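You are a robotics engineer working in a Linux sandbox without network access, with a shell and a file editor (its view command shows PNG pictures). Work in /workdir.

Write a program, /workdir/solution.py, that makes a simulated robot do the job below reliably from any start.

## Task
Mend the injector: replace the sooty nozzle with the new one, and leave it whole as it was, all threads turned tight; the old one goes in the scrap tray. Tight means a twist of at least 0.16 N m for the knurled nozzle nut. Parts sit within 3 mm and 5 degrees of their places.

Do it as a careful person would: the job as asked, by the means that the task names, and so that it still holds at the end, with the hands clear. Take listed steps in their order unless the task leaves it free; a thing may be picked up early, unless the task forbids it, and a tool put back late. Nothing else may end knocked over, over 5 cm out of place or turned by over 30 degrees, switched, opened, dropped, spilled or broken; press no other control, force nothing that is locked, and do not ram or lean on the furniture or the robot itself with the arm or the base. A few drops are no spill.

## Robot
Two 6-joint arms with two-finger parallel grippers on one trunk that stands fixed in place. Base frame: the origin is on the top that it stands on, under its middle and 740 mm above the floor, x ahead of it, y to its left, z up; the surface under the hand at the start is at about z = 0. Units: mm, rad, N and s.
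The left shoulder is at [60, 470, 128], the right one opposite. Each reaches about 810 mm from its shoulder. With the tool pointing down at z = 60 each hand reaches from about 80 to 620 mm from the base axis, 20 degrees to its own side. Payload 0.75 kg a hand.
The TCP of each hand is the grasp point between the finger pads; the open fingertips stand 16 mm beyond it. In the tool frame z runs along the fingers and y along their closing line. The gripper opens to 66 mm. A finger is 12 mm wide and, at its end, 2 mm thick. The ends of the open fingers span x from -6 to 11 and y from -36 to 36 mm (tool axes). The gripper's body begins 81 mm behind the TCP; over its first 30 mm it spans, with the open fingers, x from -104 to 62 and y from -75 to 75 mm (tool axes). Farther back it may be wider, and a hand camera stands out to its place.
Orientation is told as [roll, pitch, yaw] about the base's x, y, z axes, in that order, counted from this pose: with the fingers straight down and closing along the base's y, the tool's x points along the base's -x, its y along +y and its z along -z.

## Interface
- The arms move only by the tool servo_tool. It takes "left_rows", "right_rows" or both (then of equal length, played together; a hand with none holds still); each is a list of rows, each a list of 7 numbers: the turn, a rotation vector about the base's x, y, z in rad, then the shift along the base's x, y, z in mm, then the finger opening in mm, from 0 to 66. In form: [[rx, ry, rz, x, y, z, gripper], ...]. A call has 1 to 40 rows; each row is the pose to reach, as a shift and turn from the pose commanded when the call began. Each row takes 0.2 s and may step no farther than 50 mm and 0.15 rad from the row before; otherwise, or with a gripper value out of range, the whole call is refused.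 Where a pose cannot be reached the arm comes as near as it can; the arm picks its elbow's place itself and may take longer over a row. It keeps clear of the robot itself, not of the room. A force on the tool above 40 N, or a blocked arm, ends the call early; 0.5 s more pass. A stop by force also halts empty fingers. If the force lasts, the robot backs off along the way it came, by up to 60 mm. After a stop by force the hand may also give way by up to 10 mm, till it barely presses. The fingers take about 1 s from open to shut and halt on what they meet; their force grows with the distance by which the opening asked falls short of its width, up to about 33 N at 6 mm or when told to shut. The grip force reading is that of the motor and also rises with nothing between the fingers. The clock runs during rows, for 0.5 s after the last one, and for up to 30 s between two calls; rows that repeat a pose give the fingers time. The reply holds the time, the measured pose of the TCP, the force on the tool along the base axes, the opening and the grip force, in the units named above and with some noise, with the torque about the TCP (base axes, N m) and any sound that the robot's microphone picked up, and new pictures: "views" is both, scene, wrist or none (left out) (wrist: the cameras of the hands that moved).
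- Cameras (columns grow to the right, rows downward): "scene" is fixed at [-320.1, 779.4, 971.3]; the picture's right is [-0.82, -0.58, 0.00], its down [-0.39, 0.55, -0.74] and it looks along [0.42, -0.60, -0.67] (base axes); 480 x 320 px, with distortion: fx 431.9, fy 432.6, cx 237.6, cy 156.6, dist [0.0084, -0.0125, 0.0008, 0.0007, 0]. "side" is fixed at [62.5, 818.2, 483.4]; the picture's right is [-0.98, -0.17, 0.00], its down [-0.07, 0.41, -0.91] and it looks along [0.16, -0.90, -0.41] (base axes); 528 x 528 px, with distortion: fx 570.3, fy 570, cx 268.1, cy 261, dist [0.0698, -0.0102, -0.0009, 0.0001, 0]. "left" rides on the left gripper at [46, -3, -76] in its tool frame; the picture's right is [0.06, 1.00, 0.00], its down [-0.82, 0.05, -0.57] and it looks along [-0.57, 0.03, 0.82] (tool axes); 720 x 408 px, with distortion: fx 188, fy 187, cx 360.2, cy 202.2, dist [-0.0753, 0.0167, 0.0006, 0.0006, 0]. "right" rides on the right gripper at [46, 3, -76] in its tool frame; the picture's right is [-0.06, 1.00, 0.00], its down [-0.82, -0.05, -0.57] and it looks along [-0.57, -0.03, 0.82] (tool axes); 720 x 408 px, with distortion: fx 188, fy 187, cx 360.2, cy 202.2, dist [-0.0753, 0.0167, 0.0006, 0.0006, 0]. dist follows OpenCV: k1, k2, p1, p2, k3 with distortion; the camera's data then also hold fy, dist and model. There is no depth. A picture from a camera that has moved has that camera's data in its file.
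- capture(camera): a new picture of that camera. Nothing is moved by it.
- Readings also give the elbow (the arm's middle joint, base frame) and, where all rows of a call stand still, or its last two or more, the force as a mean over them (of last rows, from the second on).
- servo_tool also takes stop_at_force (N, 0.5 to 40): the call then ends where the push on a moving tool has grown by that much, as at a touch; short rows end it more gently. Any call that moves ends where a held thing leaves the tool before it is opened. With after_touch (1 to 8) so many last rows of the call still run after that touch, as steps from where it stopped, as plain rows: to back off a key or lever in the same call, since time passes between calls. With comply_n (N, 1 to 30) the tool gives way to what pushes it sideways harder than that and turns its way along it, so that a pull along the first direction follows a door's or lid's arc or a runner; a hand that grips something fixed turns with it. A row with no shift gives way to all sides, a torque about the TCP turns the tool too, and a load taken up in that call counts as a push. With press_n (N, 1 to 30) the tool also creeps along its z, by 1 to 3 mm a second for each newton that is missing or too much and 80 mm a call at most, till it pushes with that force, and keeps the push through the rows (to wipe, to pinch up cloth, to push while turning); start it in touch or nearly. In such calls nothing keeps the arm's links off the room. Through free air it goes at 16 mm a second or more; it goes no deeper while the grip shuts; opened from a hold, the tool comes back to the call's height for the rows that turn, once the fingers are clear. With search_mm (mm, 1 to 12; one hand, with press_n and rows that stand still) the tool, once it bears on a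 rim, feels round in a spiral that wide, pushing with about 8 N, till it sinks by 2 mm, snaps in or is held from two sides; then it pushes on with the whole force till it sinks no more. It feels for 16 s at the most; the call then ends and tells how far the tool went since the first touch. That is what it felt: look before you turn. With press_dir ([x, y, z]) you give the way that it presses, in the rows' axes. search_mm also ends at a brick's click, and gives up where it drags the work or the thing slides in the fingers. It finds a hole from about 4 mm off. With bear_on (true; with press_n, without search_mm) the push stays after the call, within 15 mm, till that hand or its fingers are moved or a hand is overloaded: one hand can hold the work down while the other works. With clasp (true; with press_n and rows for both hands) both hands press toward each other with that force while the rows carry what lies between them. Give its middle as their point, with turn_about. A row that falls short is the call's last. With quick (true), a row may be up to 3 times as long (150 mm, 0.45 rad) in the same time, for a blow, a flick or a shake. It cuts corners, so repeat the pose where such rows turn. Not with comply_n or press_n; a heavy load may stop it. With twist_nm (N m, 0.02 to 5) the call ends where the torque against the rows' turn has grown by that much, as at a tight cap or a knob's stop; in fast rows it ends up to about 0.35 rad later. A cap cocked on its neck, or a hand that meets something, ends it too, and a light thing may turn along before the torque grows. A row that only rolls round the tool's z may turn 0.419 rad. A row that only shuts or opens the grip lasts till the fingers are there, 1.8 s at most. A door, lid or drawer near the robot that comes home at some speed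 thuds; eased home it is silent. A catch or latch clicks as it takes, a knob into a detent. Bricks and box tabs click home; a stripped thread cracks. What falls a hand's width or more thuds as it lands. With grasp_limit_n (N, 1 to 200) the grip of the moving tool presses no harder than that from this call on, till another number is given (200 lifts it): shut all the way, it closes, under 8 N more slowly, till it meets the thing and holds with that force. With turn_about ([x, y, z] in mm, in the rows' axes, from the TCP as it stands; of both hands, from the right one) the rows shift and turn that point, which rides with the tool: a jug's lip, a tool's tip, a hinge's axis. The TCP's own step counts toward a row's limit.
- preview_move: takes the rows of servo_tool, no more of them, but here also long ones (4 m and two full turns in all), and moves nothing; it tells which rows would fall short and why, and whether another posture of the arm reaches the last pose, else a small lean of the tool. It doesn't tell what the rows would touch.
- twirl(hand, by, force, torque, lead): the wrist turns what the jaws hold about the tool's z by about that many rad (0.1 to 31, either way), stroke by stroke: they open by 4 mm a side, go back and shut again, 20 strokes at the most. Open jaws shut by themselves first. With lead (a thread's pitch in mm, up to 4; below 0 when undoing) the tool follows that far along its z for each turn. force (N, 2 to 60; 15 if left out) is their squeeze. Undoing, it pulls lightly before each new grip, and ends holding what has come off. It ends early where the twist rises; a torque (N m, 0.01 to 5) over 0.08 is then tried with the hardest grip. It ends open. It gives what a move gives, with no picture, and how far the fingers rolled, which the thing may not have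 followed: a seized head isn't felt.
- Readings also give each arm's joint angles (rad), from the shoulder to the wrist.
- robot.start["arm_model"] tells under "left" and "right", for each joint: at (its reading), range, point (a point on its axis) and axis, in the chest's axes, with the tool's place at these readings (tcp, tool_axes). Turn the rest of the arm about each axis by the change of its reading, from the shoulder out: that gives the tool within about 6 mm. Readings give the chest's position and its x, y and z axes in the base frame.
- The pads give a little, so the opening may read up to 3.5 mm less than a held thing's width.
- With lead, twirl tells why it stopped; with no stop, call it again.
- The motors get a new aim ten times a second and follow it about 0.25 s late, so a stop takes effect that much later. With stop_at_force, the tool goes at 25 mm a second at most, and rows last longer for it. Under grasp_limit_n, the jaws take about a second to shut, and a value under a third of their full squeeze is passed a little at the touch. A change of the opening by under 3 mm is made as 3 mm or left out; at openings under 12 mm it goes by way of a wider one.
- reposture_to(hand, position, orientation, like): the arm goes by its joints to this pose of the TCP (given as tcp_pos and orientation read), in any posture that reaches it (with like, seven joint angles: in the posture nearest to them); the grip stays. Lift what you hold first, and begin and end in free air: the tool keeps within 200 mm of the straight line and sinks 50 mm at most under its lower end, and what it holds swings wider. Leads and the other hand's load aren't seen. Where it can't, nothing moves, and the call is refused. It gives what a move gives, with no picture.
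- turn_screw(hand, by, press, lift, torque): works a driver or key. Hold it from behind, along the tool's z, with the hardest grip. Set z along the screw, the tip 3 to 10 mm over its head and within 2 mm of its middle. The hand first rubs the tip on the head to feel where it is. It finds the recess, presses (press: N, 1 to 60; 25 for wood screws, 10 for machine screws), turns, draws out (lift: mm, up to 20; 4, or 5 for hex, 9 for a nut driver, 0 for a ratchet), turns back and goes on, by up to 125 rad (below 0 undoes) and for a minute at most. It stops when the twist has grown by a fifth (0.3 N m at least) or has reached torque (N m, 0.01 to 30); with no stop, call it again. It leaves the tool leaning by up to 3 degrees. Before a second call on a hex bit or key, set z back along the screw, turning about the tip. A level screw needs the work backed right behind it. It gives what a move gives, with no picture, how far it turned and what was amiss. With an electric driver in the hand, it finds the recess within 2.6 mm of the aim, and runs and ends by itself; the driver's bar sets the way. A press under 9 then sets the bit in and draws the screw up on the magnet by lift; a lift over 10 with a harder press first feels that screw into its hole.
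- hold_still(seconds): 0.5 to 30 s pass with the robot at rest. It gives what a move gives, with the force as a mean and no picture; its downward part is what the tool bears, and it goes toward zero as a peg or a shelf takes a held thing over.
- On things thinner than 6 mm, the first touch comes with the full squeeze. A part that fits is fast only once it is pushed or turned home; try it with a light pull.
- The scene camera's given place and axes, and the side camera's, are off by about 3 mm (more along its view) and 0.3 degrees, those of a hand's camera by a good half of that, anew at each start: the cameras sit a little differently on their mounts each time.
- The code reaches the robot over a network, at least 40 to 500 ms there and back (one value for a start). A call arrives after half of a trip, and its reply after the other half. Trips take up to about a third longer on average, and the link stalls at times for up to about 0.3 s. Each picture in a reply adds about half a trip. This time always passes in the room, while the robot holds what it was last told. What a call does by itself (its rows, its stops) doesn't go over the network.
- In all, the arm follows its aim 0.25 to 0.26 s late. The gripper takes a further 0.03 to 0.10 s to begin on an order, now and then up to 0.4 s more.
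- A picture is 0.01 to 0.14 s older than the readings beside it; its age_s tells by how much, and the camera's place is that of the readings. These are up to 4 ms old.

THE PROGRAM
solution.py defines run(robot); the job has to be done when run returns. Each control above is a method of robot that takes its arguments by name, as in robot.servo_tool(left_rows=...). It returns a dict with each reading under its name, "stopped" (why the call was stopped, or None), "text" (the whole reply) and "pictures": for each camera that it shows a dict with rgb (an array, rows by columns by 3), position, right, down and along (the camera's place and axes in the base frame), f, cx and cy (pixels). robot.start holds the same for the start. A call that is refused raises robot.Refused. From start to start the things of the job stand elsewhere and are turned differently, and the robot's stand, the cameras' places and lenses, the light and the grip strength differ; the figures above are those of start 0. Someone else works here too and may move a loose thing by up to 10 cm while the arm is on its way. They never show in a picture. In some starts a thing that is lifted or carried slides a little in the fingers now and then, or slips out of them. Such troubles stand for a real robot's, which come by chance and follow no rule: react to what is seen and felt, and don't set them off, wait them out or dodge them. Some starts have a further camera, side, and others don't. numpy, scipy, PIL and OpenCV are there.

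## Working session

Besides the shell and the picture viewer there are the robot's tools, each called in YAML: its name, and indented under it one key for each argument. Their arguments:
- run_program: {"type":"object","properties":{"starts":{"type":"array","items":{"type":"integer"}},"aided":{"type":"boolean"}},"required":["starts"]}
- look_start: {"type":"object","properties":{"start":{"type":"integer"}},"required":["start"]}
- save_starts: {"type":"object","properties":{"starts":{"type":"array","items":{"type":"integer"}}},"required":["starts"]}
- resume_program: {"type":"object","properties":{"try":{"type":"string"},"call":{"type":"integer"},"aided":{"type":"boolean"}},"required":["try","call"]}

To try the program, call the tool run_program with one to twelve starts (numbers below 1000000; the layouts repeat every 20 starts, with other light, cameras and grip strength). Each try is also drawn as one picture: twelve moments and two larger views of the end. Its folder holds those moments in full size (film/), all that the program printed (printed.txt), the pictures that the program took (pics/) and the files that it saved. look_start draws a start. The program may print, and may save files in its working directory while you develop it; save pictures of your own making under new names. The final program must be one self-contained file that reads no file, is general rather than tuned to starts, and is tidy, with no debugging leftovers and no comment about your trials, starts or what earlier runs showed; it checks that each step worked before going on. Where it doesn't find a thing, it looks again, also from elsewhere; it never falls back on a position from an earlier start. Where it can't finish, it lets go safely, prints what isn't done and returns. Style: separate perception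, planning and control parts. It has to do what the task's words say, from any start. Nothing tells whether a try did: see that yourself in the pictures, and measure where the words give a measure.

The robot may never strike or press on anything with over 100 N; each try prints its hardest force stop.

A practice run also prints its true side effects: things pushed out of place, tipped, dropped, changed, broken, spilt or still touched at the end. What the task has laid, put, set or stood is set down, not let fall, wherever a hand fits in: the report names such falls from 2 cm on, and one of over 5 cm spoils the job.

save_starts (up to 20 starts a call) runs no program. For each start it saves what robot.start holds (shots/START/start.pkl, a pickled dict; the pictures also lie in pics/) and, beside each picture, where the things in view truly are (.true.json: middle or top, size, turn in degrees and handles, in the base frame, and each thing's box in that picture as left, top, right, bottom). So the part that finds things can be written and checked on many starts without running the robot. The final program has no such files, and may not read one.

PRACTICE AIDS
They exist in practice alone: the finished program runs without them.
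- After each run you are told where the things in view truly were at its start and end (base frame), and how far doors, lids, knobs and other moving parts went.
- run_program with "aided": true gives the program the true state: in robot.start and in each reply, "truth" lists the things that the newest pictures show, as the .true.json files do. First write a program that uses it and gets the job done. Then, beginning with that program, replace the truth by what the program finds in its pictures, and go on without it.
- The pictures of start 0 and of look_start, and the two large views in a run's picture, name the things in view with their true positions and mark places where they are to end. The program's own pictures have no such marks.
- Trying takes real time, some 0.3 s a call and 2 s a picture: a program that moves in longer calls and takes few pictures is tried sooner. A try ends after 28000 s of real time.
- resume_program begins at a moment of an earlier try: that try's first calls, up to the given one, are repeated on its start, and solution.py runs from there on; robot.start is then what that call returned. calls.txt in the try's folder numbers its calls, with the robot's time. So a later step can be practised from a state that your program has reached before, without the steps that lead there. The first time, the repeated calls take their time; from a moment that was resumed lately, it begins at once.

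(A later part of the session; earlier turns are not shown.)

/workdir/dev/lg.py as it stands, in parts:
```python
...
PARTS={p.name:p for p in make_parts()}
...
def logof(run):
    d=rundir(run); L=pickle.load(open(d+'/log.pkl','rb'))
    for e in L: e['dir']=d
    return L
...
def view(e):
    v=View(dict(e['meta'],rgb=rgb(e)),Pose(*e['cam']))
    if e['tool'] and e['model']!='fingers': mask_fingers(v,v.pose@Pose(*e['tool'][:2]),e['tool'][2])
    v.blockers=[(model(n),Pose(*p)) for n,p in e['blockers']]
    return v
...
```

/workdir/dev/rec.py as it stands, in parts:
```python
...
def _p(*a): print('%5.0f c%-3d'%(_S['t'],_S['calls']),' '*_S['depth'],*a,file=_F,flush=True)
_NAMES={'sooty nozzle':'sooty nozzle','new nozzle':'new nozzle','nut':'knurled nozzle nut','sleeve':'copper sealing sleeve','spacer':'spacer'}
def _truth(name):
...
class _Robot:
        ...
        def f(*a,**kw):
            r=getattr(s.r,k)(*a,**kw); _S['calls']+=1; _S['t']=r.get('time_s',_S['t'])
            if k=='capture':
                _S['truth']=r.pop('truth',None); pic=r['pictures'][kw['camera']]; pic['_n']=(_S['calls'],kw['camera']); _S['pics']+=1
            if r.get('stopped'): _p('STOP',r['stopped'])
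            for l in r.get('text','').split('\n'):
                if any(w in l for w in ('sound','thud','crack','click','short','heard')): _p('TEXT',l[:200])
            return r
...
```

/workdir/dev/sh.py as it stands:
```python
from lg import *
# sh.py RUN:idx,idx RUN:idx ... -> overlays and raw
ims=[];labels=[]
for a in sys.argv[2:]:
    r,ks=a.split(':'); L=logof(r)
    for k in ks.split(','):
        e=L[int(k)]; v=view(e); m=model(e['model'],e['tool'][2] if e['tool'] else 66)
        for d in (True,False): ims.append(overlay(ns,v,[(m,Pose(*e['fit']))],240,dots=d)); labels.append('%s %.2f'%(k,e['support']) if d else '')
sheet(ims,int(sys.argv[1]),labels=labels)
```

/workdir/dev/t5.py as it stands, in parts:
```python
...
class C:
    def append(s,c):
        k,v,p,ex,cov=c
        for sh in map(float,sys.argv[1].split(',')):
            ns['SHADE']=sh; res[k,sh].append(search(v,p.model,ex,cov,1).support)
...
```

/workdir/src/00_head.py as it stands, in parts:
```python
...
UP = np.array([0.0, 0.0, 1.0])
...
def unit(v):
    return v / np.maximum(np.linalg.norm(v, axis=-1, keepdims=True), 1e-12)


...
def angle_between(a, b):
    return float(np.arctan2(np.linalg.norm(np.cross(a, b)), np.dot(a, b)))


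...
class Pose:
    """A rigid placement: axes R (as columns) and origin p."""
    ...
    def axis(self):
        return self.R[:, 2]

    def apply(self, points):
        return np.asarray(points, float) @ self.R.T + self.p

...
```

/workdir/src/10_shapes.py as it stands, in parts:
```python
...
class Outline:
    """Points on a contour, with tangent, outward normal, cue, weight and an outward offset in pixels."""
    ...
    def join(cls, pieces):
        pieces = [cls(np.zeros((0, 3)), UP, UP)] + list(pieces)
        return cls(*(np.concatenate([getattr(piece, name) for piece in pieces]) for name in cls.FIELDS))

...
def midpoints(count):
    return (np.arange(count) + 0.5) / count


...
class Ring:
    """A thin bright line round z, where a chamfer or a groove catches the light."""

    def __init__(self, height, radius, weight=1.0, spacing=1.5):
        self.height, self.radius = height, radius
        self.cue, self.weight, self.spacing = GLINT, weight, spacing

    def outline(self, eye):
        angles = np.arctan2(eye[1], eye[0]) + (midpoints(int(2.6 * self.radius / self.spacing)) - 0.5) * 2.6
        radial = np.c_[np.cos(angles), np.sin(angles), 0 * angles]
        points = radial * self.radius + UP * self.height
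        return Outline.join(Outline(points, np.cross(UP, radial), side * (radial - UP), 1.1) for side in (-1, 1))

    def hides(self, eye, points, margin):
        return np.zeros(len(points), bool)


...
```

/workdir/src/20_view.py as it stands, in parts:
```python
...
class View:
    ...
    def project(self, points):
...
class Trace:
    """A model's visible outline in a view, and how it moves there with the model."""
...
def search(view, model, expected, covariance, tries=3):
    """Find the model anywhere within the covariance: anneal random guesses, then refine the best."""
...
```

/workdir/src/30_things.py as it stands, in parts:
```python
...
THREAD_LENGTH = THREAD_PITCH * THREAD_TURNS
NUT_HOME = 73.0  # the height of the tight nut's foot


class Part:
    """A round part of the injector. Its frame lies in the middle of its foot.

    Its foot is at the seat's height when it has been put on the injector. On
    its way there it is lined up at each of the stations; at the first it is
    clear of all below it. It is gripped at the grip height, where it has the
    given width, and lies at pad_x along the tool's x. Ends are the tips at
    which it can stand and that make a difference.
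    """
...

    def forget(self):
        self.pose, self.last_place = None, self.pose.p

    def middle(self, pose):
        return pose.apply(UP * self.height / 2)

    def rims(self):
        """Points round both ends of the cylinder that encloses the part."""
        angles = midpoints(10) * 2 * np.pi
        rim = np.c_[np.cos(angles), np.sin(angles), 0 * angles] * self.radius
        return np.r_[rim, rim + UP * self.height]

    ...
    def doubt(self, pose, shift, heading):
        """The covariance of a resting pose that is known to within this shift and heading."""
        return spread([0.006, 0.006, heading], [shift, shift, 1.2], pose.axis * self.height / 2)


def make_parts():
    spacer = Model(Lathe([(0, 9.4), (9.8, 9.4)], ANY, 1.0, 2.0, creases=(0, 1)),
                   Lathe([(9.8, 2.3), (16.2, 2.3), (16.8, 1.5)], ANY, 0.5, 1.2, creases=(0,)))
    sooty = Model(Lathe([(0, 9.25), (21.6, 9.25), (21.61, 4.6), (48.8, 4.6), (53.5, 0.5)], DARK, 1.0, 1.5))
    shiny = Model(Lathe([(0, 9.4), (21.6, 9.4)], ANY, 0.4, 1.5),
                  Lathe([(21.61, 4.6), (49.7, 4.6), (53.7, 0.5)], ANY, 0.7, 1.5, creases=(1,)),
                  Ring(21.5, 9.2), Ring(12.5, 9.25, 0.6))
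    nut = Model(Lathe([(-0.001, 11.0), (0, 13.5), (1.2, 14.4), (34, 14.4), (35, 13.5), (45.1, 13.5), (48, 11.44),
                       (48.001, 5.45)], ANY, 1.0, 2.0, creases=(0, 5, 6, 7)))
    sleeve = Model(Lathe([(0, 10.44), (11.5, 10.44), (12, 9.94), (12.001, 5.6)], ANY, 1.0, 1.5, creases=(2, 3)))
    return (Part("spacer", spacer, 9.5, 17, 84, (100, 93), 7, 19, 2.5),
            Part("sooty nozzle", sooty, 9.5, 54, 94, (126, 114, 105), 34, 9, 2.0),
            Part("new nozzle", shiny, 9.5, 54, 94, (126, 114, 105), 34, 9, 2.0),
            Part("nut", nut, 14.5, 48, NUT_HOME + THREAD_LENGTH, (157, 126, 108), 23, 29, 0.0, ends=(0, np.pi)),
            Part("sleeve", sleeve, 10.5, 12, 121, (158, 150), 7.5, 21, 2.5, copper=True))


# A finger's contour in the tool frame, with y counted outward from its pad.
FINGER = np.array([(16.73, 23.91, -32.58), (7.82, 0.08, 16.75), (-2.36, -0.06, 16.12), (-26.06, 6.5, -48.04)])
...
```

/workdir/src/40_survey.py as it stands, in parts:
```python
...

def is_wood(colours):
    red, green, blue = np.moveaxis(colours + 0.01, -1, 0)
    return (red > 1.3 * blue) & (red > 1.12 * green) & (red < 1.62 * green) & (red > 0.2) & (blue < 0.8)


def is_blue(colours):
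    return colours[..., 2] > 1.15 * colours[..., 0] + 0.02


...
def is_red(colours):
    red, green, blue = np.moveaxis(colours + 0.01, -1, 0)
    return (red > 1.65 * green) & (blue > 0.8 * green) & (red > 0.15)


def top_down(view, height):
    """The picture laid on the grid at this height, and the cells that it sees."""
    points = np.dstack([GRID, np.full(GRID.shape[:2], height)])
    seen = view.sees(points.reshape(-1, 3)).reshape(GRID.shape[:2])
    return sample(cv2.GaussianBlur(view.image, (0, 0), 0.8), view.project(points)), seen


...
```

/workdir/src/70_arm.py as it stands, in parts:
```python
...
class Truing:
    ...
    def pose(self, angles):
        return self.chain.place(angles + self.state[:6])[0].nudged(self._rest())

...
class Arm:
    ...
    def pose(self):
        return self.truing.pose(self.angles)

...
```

```bash
cd /workdir/dev && cat lg.py | head -70 && python3 lg.py 027_start125 291,294,297,460,651,836 3 && sed -n '455,470p' ../runs/027_start125/calls.txt | cut -c1-260
```

```text
import sys,pickle,glob,numpy as np,cv2; sys.path.insert(0,'/workdir/dev')
from lib import *
ns=load(); globals().update(ns)
np.set_printoptions(precision=2,suppress=True,linewidth=200)
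PARTS={p.name:p for p in make_parts()}
def rundir(run):
    g=sorted(glob.glob(f'/workdir/runs/*{run}')); return g[-1]
def logof(run):
    d=rundir(run); L=pickle.load(open(d+'/log.pkl','rb'))
    for e in L: e['dir']=d
    return L
def model(n,gap=66):
    return {'vise':VISE,'tray':TRAY,'hull':TRAY_HULL,'whole':VISE+STACK}.get(n) or (fingers(gap) if n=='fingers' else PARTS[n].model)
import functools,json
@functools.lru_cache(None)
def files(d):
    caps=[int(l.split()[0]) for l in open(d+'/calls.txt') if 'capture' in l]
    fs=sorted((f for f in glob.glob(d+'/pics/*.png') if not f.split('/')[-1].startswith('000_')),key=lambda f:int(f.split('/')[-1].split('_')[0]))
    return dict(zip(caps,fs))
def picture(f):
    m=json.load(open(f[:-4]+'.json')); m['rgb']=cv2.imread(f)[...,::-1].copy(); return m
def rgb(e):
    n,c=e['n']
    if c=='hand': c=min(('left','right'),key=lambda h:np.abs(np.array(json.load(open(e['dir']+'/pics/000_%s.json'%h))['position'])-e['meta']['position']).sum())
    f=files(e['dir'])[n] if n else e['dir']+'/pics/000_%s.png'%c
    return cv2.imread(f)[...,::-1].copy()
def view(e):
    v=View(dict(e['meta'],rgb=rgb(e)),Pose(*e['cam']))
    if e['tool'] and e['model']!='fingers': mask_fingers(v,v.pose@Pose(*e['tool'][:2]),e['tool'][2])
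    v.blockers=[(model(n),Pose(*p)) for n,p in e['blockers']]
    return v
def show(v): return np.clip(v.image[::-1,::-1,::-1]*255,0,255).astype(np.uint8)
if __name__=='__main__':
    # lg.py RUN i,j,k [cols] [size]: fit overlays; prefix f for the full picture, e to add the expected pose, r for raw
    L=logof(sys.argv[1]); ims=[]; labels=[]; size=int(sys.argv[4]) if len(sys.argv)>4 else 320
    for k in sys.argv[2].split(','):
        e=L[int(k.lstrip('fer'))]; v=view(e); m=model(e['model'],e['tool'][2] if e['tool'] else 66)
        if k[0]=='f':
            im=np.clip(v.image[...,::-1]*255,0,255).astype(np.uint8)
            for u in Trace(v,m,Pose(*e['fit'])).pixels: im[int(round(u[1])),int(round(u[0]))]=(0,255,0)
            ims.append(cv2.resize(im[::-1,::-1],(720,408)))
        else: ims.append(overlay(ns,v,[(m,Pose(*e['fit']))]+([(m,Pose(*e['expected']))] if k[0]=='e' else []),size,dots=k[0]!='r'))
        labels.append('%s %s %.2f'%(k,e['model'],e['support']))
    sheet(ims,int(sys.argv[3]) if len(sys.argv)>3 else 4,labels=labels)
455 602.1 s capture
456 604.8 s servo_tool
457 608.8 s servo_tool
458 609.8 s servo_tool
459 609.9 s capture
460 612.1 s servo_tool
461 616.9 s servo_tool
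462 622.4 s servo_tool
463 623.8 s servo_tool
464 623.9 s capture
465 626.5 s servo_tool
466 632.2 s servo_tool
467 635.6 s servo_tool
468 636.4 s servo_tool
469 636.5 s capture
470 640.8 s servo_tool
```

View /workdir/v/a.png

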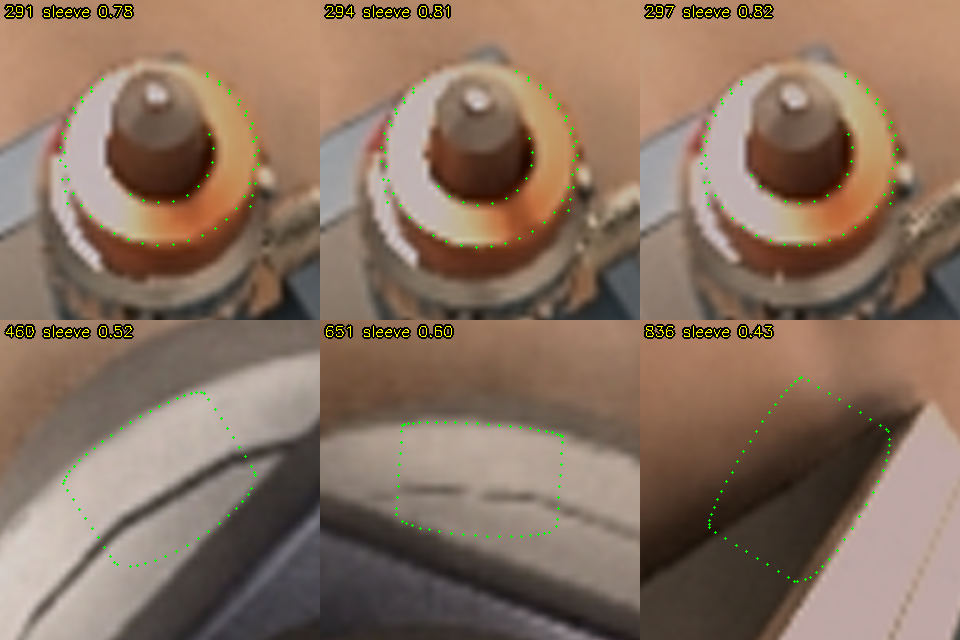

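```bash
cd /workdir && ls runs | tr '\n' ' '; echo; for r in runs/019_*; do echo $r; cat $r/printed.txt | head -5 | cut -c1-150; grep -n -B6 'not in the fingers' $r/trace.txt | sed 's/  */ /g' | cut -c1-170 | head -16; done; cat dev/t4.py | head -50
```

```text
002_start0 003_start0 004_start13 004_start15 004_start6 005_start0 005_start15 006_start0 007_start0 008_start0 009_start0 010_start0 011_start0 012_start0 013_start0 014_start0 015_start0 016_start22 016_start24 016_start25 016_start28 016_start29 016_start31 016_start32 016_start35 016_start36 016_start37 016_start38 016_start39 017_start0 018_start0 019_start0 019_start1 019_start2 019_start3 020_start0 020_start2 021_start44 021_start45 021_start46 021_start47 021_start48 021_start49 021_start50 021_start51 022_start48 023_start60 023_start61 023_start62 023_start63 024_start60 025_start60 026_start104 026_start107 026_start110 027_start120 027_start121 027_start122 027_start123 027_start125 027_start126 027_start128 027_start129 
runs/019_start0
188 travel Slipped('the nut left the fingers')
208 pick Slipped('the nut is not in its place')
231 pick Slipped('the nut is not in its place')
256 pick Slipped('the nut is not in its place')
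280 pick Slipped('the nut is not in its place')
runs/019_start1
The injector is mended.
time 566 calls 430 pics 73 cpu 25
runs/019_start2
264 travel Trouble('the right hand has no way to [208. 105. 114.]')
Stopped: the right hand has no way to [208. 105. 114.]. Not done: put the sooty nozzle in the scrap tray; put the new nozzle on; put the nut on; turn 
time 264 calls 147 pics 33 cpu 16
runs/019_start3
294 travel Slipped('the nut left the fingers')
302 carry Trouble('no hand can carry the nut')
Stopped: no hand can carry the nut. Not done: put the nut on; turn the nut tight; put the sleeve on; take the hands away.
time 302 calls 232 pics 58 cpu 25
from t3 import *
import time
class A_:
    def __init__(s,st,h): s.chain=Chain(st,h); s.hand=h
st=pickle.load(open('/workdir/shots/0/start.pkl','rb'))
def bench_of(r):
    L=logof(r); vs,vise=survey_views(L); n=[e for e in L if e['who']=='true_on'][3]['n'][0]
    vs+=[View(picture(L[0]['dir']+'/pics/000_scene.png')),View(picture(files(L[0]['dir'])[n+1]))]
    b=Bench(); b.vise=vise; b.assume_whole()
    for v in vs: v.blockers=b.blockers()
    fs=[find_tray(v) for v in vs]; print(r,[(f.pose.p[:2].round(),round(f.support,2),round(f.merit)) if f else None for f in fs]); b.tray=stood(max(filter(None,fs),key=lambda f:f.merit).pose)
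    for v in vs: v.blockers=b.blockers()
    b.bare,b.covered=chart_table(vs)
    return L,b,vs
if __name__=='__main__':
  ims=[]
  for r in sys.argv[1:]:
    L,b,vs=bench_of(r); t=time.time()
    for f in sight_part(vs[:4]+vs[5:],b.new,b.covered,b.floor): print('  new',b.new.middle(f.pose),f.pose.axis,round(f.support,2),f.count)
    print(time.time()-t)
    im=np.zeros((*b.bare.shape,3),np.uint8); im[b.bare]=(80,140,190); im[b.covered]=(255,255,255); ims.append(im[::-1,::-1])
    arms=[A_(st,h) for h in (('left','right') if b.vise.p[1]>0 else ('right','left'))]
    t=time.time(); p=plan_aside(arms[0],b,b.sleeve); print('aside',p.cost,p.goal.p,time.time()-t)
    b.sleeve.pose=p.goal; rng=np.random.default_rng(0); s=''
    for k in range(8):
        while True:
            q=np.r_[rng.uniform([20,-300],[420,300]),0]
            if b.bare[cells(q)] and b.room(but=b.nut).layers[2][cells(q)]<0: break
        b.nut.pose=b.nut.resting(q,np.pi/2,rng.uniform(0,6.3)); t=time.time(); p=plan_step(arms,b,b.nut,[b.seat(b.nut)])
        s+=' | %s '%q[:2].round()+('none' if p is None else '%.0f %s %.0f %s'%(p.cost,p.arm.hand[0],np.degrees(np.arcsin(-p.axes[2,0])),'up' if p.goal.axis[2]>.5 else 'lie'))+' %.0fs'%(time.time()-t)
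    print(s)
  sheet(ims,4)
```

```bash
cd /workdir && for r in 019_start0 019_start3; do ls runs/$r; sed -n 1,400p runs/$r/calls.txt | awk '{t=$2+0; if ((t>170&&t<192&&"'$r'"=="019_start0")||(t>275&&t<298&&"'$r'"=="019_start3")) print}' | cut -c1-200; done; cat dev/t7.py | head -40
```

```text
calls.txt
film
film.png
log.pkl
pics
printed.txt
solution.py
trace.txt
109 170.3 s servo_tool
110 171.4 s servo_tool
111 172.5 s servo_tool
112 173.6 s servo_tool
113 174.6 s servo_tool
114 175.7 s servo_tool
115 176.8 s servo_tool
116 177.9 s servo_tool
117 179.0 s servo_tool
118 180.1 s servo_tool
119 181.1 s servo_tool
120 182.2 s servo_tool
121 183.3 s servo_tool
122 183.4 s capture
123 185.3 s servo_tool
124 187.8 s servo_tool
125 191.7 s servo_tool
126 191.9 s capture
calls.txt
film
film.png
log.pkl
pics
printed.txt
solution.py
trace.txt
208 276.9 s servo_tool
209 278.9 s servo_tool
210 279.0 s capture
211 281.3 s servo_tool
212 281.4 s capture
213 283.0 s servo_tool
214 284.1 s servo_tool
215 285.1 s servo_tool
216 286.0 s servo_tool
217 287.0 s servo_tool
218 287.1 s capture
219 288.8 s servo_tool
220 291.0 s servo_tool
221 291.1 s capture
222 293.7 s servo_tool
223 295.3 s servo_tool
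224 295.4 s capture
225 297.3 s servo_tool
226 297.4 s capture
from lg import *
from scipy.spatial.transform import Rotation
ims=[]
for k in map(int,sys.argv[1:]):
    st=pickle.load(open('/workdir/shots/%d/start.pkl'%k,'rb'))
    for cam in ('scene','side'):
        if cam not in st['pictures']: continue
        v=View(st['pictures'][cam])
        for h in ('left','right'):
            T=Pose(Rotation.from_euler('xyz',st[h+'_orientation']).as_matrix()@TOOL_DOWN,st[h+'_tcp_pos'])
            P=T.apply(np.r_[body_points(66),tip_points(66)]); u=v.project(P)
            if v.sees(P).mean()<0.6: continue
            c=(u.min(0)+u.max(0))/2; hh=(u.max(0)-u.min(0)).max()/2*1.2; size=400; z=size/(2*hh)
            M=np.array([[z,0,size/2-c[0]*z],[0,z,size/2-c[1]*z]])
            im=cv2.warpAffine(np.uint8(np.clip((v.rgb[...,::-1]/255.)**0.55*255,0,255)),M,(size,size),flags=cv2.INTER_CUBIC)
            for q in u*z+M[:,2]: cv2.circle(im,(int(q[0]),int(q[1])),1,(0,255,0),-1)
            ims.append(im)
print(len(ims)); sheet(ims[:12],4)
```

View /workdir/runs/019_start3/film.png

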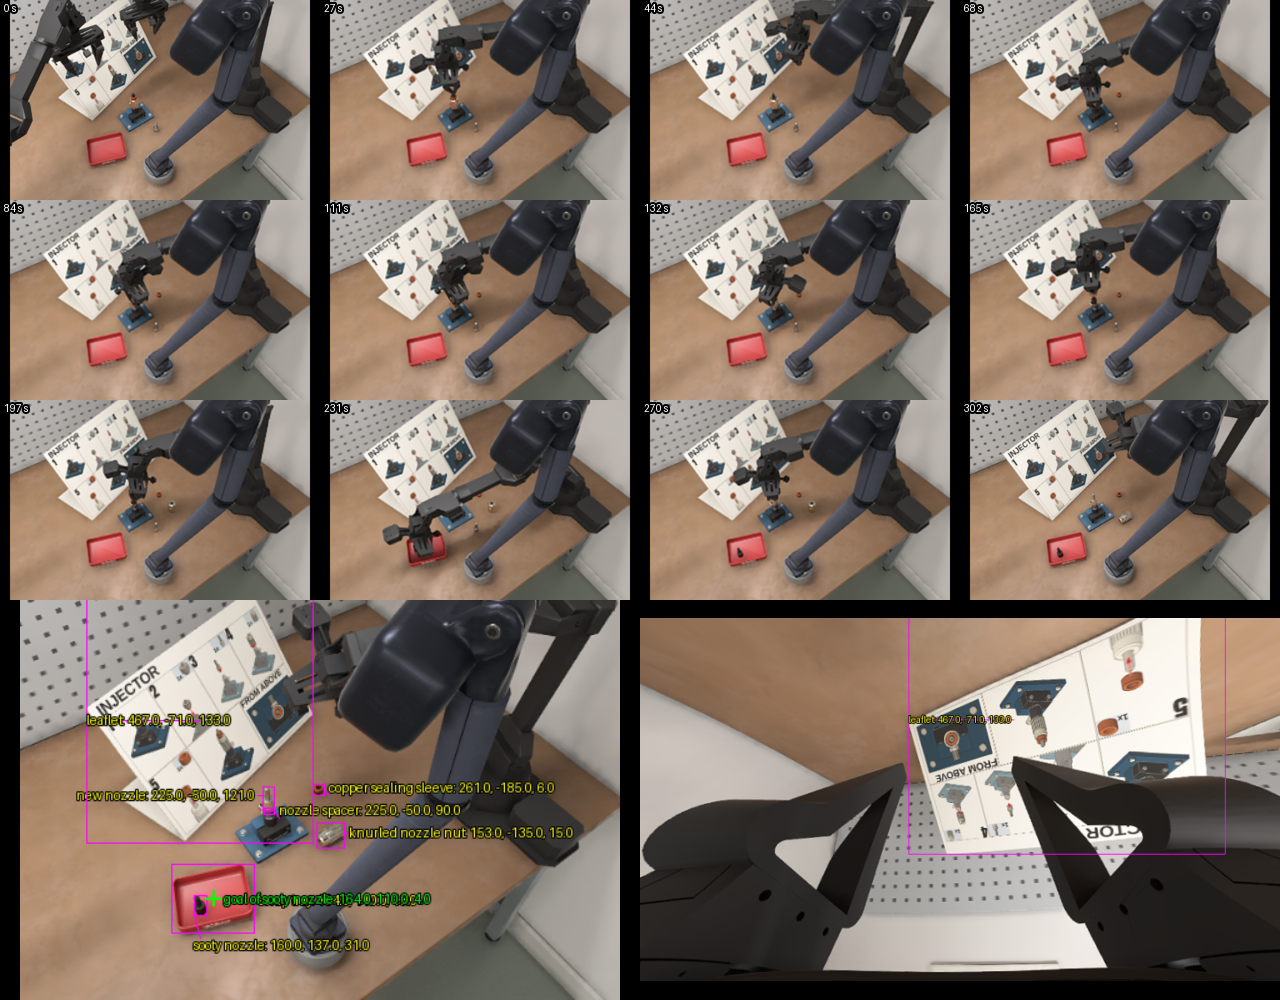

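```bash
cd /workdir/dev && cat > t9.py <<'E'
from lg import *
def share(v,part,pose,test):
    m=np.zeros(v.free.shape,np.uint8); cv2.fillConvexPoly(m,cv2.convexHull(v.project(pose.apply(part.rims())).round().astype(np.int32)),1)
    m=(m>0)&(v.free>0)
    return test(v.image[m]).mean() if m.any() else 0
out=[]
for d in sorted(glob.glob('/workdir/runs/02[0-9]_*/log.pkl')):
    L=logof(d.split('/')[-2]); row=[]
    for i,e in enumerate(L):
        if e['model']=='sleeve' and e['who'] in('spot','identify','recover') and e['truth'] is not None:
            t=[x for x in e['truth'] if 'sleeve' in x['name']]; P=Pose(*e['fit']); q=PARTS['sleeve']
            true=bool(t) and np.linalg.norm(q.middle(P)-t[0]['centre'])<25
            if e['support']<0.35: continue
            v=view(e); out.append((true,P.p[2]>60,e['support'],share(v,q,P,is_copper),d.split('/')[-2],i))
for true in (1,0):
  for on in (1,0):
    s=sorted((x for x in out if x[0]==true and x[1]==on),key=lambda x:x[3]*(1 if true else -1))
    print('true' if true else 'false','on' if on else 'table',len(s),[(round(x[2],2),round(x[3],2),x[4][2:],x[5]) for x in s[:7]])
E
python3 t9.py
```

```text
true on 93 [(np.float64(0.82), np.float64(0.31), '7_start125', 297), (np.float64(0.82), np.float64(0.32), '7_start125', 303), (np.float64(0.83), np.float64(0.32), '7_start125', 312), (np.float64(0.76), np.float64(0.32), '7_start125', 306), (np.float64(0.81), np.float64(0.33), '7_start125', 294), (np.float64(0.85), np.float64(0.33), '7_start125', 309), (np.float64(0.83), np.float64(0.34), '7_start125', 300)]
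true table 72 [(np.float64(0.87), np.float64(0.44), '3_start61', 251), (np.float64(0.67), np.float64(0.52), '7_start122', 534), (np.float64(0.77), np.float64(0.59), '7_start122', 525), (np.float64(0.72), np.float64(0.62), '7_start122', 532), (np.float64(0.83), np.float64(0.69), '7_start122', 235), (np.float64(0.73), np.float64(0.69), '7_start122', 530), (np.float64(0.61), np.float64(0.79), '3_start60', 480)]
false on 0 []
false table 8 [(np.float64(0.67), np.float64(0.94), '7_start123', 366), (np.float64(0.61), np.float64(0.93), '7_start123', 271), (np.float64(0.7), np.float64(0.93), '7_start123', 364), (np.float64(0.61), np.float64(0.92), '3_start63', 267), (np.float64(0.65), np.float64(0.92), '7_start123', 362), (np.float64(0.52), np.float64(0.0), '7_start125', 460), (np.float64(0.6), np.float64(0.0), '7_start125', 651)]
```

```bash
cd /workdir/dev && grep -h 'new nozzle sup' ../runs/023_start6[013]/trace.txt | grep 'tilt 9\|tilt 8' | sed 's/  */ /g' | awk '{print $3,$4,$8,$10,$NF}' | tr '\n' ';'; echo; grep -c . ../runs/023_start6*/trace.txt; grep 'find_vise' ../runs/027*/trace.txt | grep off | sed 's/.*start//; s/trace.txt.*None//'
```

```text
#1499 identify 0.60 178 89.9;#1504 spot 0.60 166 90.0;#1506 spot 0.50 164 90.0;#1508 spot 0.22 168 90.0/90;#1771 identify 0.52 191 90.0/90;#1776 spot 0.56 186 90.0/90;#1778 spot 0.58 180 90.1/90;#1780 spot 0.61 180 90.1/90;#1782 true_hold 0.49 147 87.0/90;#1784 true_hold 0.45 147 88.5/92;#1786 true_hold 0.43 145 92.5/93;#1788 true_hold 0.48 130 95.3/97;#1790 spot 0.45 186 90.0/90;#1792 spot 0.46 191 90.0/90;#1794 spot 0.43 187 89.9/90;#1796 spot 0.45 187 89.9/90;#1798 true_hold 0.49 149 88.1/90;#964 identify 0.41 182 90.0/90;#976 identify 0.38 199 89.9/90;#988 identify 0.42 186 89.9/90;#1000 identify 0.25 186 90.0/90;#1253 identify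 0.40 169 90.0/90;#1265 identify 0.38 193 90.0/90;#1277 identify 0.03 189 90.0/90;#1289 identify 0.47 188 90.0/90;#1294 spot 0.46 157 89.9/90;#1296 spot 0.52 141 89.9/90;#1298 spot 0.53 139 89.9/90;#1300 true_hold 0.58 56 88.4/90;#1087 identify 0.33 193 90.0/90;#1099 identify 0.46 82 90.0/90;#1112 spot 0.44 96 90.0/90;#1114 spot 0.27 109 90.0/90;#1341 identify 0.22 191 90.0/90;#1353 identify 0.01 189 90.0/90;#1365 identify 0.02 189 90.0/90;#1377 identify 0.02 186 90.0/90;#1613 identify 0.30 193 90.0/90;#1625 identify 0.32 199 90.0/90;#1637 identify 0.28 176 90.0/90;#1649 identify 0.32 145 90.0/90;#1867 identify 0.34 193 90.0/90;#1879 identify 0.02 189 90.0/90;#1903 identify 0.31 89 90.0/90;#2139 identify 0.26 184 89.9/90;
../runs/023_start60/trace.txt:570
../runs/023_start61/trace.txt:380
../runs/023_start62/trace.txt:194
../runs/023_start63/trace.txt:365
120/ (array([267.6,  51.9,   0. ]), 'yaw 0.5', 'off', array([-7.4,  1.9, -0. ]))
121/ (array([281.3,  50. ,   0. ]), 'yaw 3.1', 'off', array([ 6.3, -0. , -0. ]))
122/ (array([167.9, -42.8,   0. ]), 'yaw 4.1', 'off', array([-7.1,  7.2, -0. ]))
123/ (array([243.7, -49.2,   0. ]), 'yaw 3.4', 'off', array([18.7,  0.8, -0. ]))
125/ (array([235.3, -99.6,   0. ]), 'yaw 2.1', 'off', array([10.3,  0.4, -0. ]))
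126/ (array([223.6,   1.6,   0. ]), 'yaw -1.4', 'off', array([-1.4,  1.6, -0. ]))
128/ (array([180.3,  51.9,   0. ]), 'yaw 2.3', 'off', array([ 5.3,  1.9, -0. ]))
129/ (array([269.5,  -0.5,   0. ]), 'yaw -0.7', 'off', array([-5.5, -0.5, -0. ]))
```

```bash
cd /workdir/dev && python3 sh.py 4 023_start60:1499,1508,1771,1790 023_start61:964,976,988,1289 023_start63:1087,1099,1613,1625
```

```text
(no output)
```

View /workdir/v/a.png

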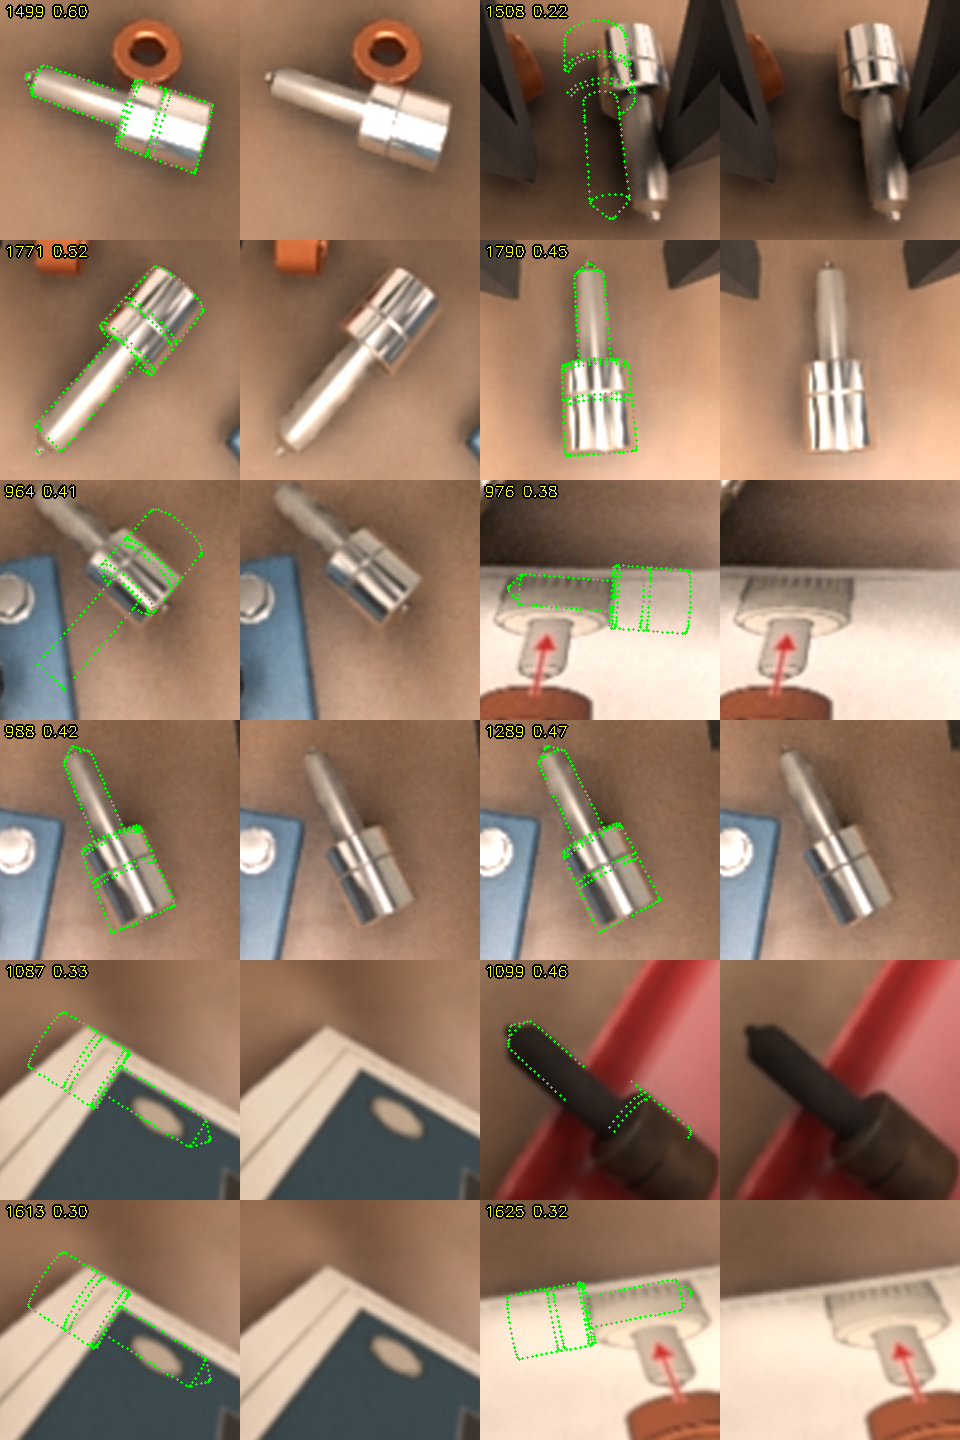

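```bash
cd /workdir && python3 - <<'E'
import re
def sub(f,a,b,n=1):
    s=open(f).read(); assert s.count(a)>=1,(f,a); assert n==0 or s.count(a)==n,(f,a,s.count(a)); open(f,'w').write(s.replace(a,b))

# ---- shapes: glints only show from above
sub('src/10_shapes.py','''    """A thin bright line round z, where a chamfer or a groove catches the light."""''','''    """A thin bright line round z, where a chamfer or a groove catches the light when seen from above."""''')
sub('src/10_shapes.py','''        angles = np.arctan2(eye[1], eye[0]) + (midpoints(int(2.6 * self.radius / self.spacing)) - 0.5) * 2.6
''','''        if angle_between(eye - UP * self.height, UP) > 1.0:
            return Outline.join([])
        angles = np.arctan2(eye[1], eye[0]) + (midpoints(int(2.6 * self.radius / self.spacing)) - 0.5) * 2.6
''')

# ---- colours move in front of the parts
s=open('src/40_survey.py').read()
a=s.index('def is_wood'); b=s.index('def top_down')
colours=s[a:b]; open('src/40_survey.py','w').write(s[:a]+s[b:])
colours+='''def is_dark(colours):
    return colours.mean(-1) < 0.22


def is_light(colours):
    return colours.mean(-1) > 0.35


'''
s=open('src/30_things.py').read()
a=s.index('class Part:'); b=s.index('    def forget(self)')
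s=s[:a]+colours+'''class Grip:
    """A way to hold a part: at this height along its axis, where it has this width, from this opening.

    That point lies at pad_x along the tool's x. The fingers close across the
    part, or from end to end if it lies too close to something for that.
    """

    def __init__(self, height, width, opening, pad_x, cost=0.0, endwise=False):
        self.height, self.width, self.opening, self.pad_x = height, width, opening, pad_x
        self.cost, self.endwise = cost, endwise

    def directions(self):
        """The directions that the part's axis can have in the tool frame, the most natural first."""
        if self.endwise:
            return np.array([[0, 1.0, 0], [0, -1.0, 0]])
        angles = np.radians(sorted(range(-180, 180, 10), key=abs))
        return -np.c_[np.sin(angles), 0 * angles, np.cos(angles)]

    def tool_pose(self, pose, axes):
        """The tool's pose, with these axes, that holds a part at this pose."""
        return Pose(axes, pose.apply(UP * self.height) - axes @ [self.pad_x, 0, PAD_Z])

    def squared(self, axis):
        """The direction in the tool frame into which shut fingers draw the part's axis."""
        return unit(axis * ([0, 1, 0] if self.endwise else [1, 0, 1]))


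class Part:
    """A round part of the injector. Its frame lies in the middle of its foot.

    Its foot is at the seat's height when it has been put on the injector. On
    its way there it is lined up at each of the stations; at the first it is
    clear of all below it. Ends are the tips at which it can stand and that
    make a difference.
    """

    def __init__(self, name, model, colour, size, seat, stations, grip, ends=(0,)):
        self.name, self.model, self.colour, self.ends = name, model, colour, ends
        self.radius, self.height = size
        self.seat, self.stations = seat, stations
        height, width, pad_x = grip
        self.grips = (Grip(height, width, width + 24, pad_x), Grip(height, width, width + 12, pad_x, 12),
                      Grip(self.height / 2, self.height, self.height + 12, 2.5, 24, endwise=True))
        self.headroom = self.height - height + 22  # how far open fingers must rise from it to be clear
        self.pose = None  # None while it is not known
        self.last_place = None

'''+s[b:]
a=s.index('    return (Part("spacer"'); b=s.index("# A finger's contour")
s=s[:a]+'''    return (Part("spacer", spacer, is_light, (9.5, 17), 84, (100, 93), (7, 19, 2.5)),
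            Part("sooty nozzle", sooty, is_dark, (9.5, 54), 94, (126, 114, 105), (34, 9, 2.0)),
            Part("new nozzle", shiny, is_light, (9.5, 54), 94, (126, 114, 105), (34, 9, 2.0)),
            Part("nut", nut, is_light, (14.5, 48), NUT_HOME + THREAD_LENGTH, (157, 126, 108), (23, 29, 0.0), (0, np.pi)),
            Part("sleeve", sleeve, is_copper, (10.5, 12), 121, (158, 150), (7.5, 21, 2.5)))


'''+s[b:]
s=s.replace('''NUT_HOME = 73.0  # the height of the tight nut's foot
''','''NUT_HOME = 73.0  # the height of the tight nut's foot
PAD_Z = 10.0  # where along the tool's z the pads take hold
''')
open('src/30_things.py','w').write(s)
E
cat > dev/t10.py <<'E'
# identify statistics: support, colour share, backdrop share for true and false candidates
from lg import *
def masks(v,part,pose):
    m=np.zeros(v.free.shape,np.uint8); u=Trace(v,part.model,pose).pixels
    cv2.fillConvexPoly(m,cv2.convexHull(v.project(pose.apply(part.rims())).round().astype(np.int32)),1)
    band=(cv2.dilate(m,np.ones((17,17),np.uint8))>0)&(cv2.dilate(m,np.ones((5,5),np.uint8))==0)&(v.free>0)
    return (m>0)&(v.free>0),band
NAMES={'sooty nozzle':'sooty nozzle','new nozzle':'new nozzle','nut':'knurled nozzle nut','sleeve':'copper sealing sleeve'}
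out=[]
for d in sorted(glob.glob('/workdir/runs/02[0-9]_*/log.pkl')):
    L=logof(d.split('/')[-2])
    for i,e in enumerate(L):
        if e['who']=='identify' and e['truth'] is not None:
            q=PARTS[e['model']]; t=[x for x in e['truth'] if x['name']==NAMES[e['model']]]; P=Pose(*e['fit'])
            true=bool(t) and np.linalg.norm(q.middle(P)-t[0]['centre'])<32
            v=view(e); f=search(v,q.model,P,q.doubt(P,2,0.06))
            if f.support<0.3 and not true: continue
            m,b=masks(v,q,f.pose); c=v.image[b]
            out.append((q.name,true,'%.2f/%.2f/%.2f%s'%(f.support,q.colour(v.image[m]).mean(),(is_wood(c)|is_red(c)|is_blue(c)).mean(),'' if P.axis[2]>.7 else 'L'),d.split('/')[-2][2:].replace('_start',':'),i))
for n in NAMES:
  for true in (1,0):
    s=[x for x in out if x[0]==n and x[1]==true]
    print(n,'true' if true else 'false',' '.join(x[2]+('' if true and x[2]>'0.55' else '(%s#%d)'%x[3:]) for x in s))
E
cd dev && python3 t10.py
```

```text
sooty nozzle true 0.96/0.33/1.00L 0.83/0.49/0.94L 0.93/0.57/1.00L 0.47/0.52/0.99L(3:63#837)
sooty nozzle false 
new nozzle true 0.66/0.92/1.00 0.60/0.81/1.00 0.66/0.63/1.00 0.67/0.63/1.00 0.55/0.72/1.00 0.54/0.80/1.00(1:47#209) 0.62/0.84/1.00 0.59/0.64/1.00 0.65/0.55/0.91 0.65/0.61/1.00 0.70/0.89/1.00 0.76/0.86/0.86 0.57/0.92/1.00L 0.58/0.80/1.00 0.30/0.93/0.87L(3:61#964) 0.58/0.89/0.97L 0.46/0.92/0.91L(3:61#1253) 0.62/0.85/0.97L 0.58/0.77/1.00 0.53/0.83/1.00(3:63#251) 0.73/0.84/1.00 0.63/0.86/1.00 0.50/0.79/1.00(7:122#219) 0.54/0.80/1.00(7:123#255) 0.64/0.61/1.00 0.61/0.72/1.00 0.64/0.84/1.00 0.65/0.58/1.00
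new nozzle false 0.79/0.88/0.91L(3:60#1499) 0.50/0.91/0.43L(3:61#976) 0.43/0.90/0.23L(3:61#1265) 0.41/0.64/0.79L(3:63#1087) 0.61/0.16/0.94L(3:63#1099) 0.40/0.64/0.79L(3:63#1613) 0.43/0.99/0.46L(3:63#1625) 0.47/0.44/0.57L(3:63#1867) 0.30/0.34/0.81L(3:63#1903)
nut true 0.71/0.30/1.00 0.74/0.97/0.81L 0.66/0.85/0.97L 0.67/0.68/1.00 0.71/0.74/1.00 0.74/0.60/1.00
nut false 
sleeve true 0.61/0.79/0.89 0.69/0.91/1.00 0.77/0.59/1.00
sleeve false 0.51/0.00/0.10L(7:125#460) 0.30/0.00/0.44L(7:125#484) 0.59/0.00/0.40L(7:125#651) 0.42/0.00/0.65L(7:125#836)
```

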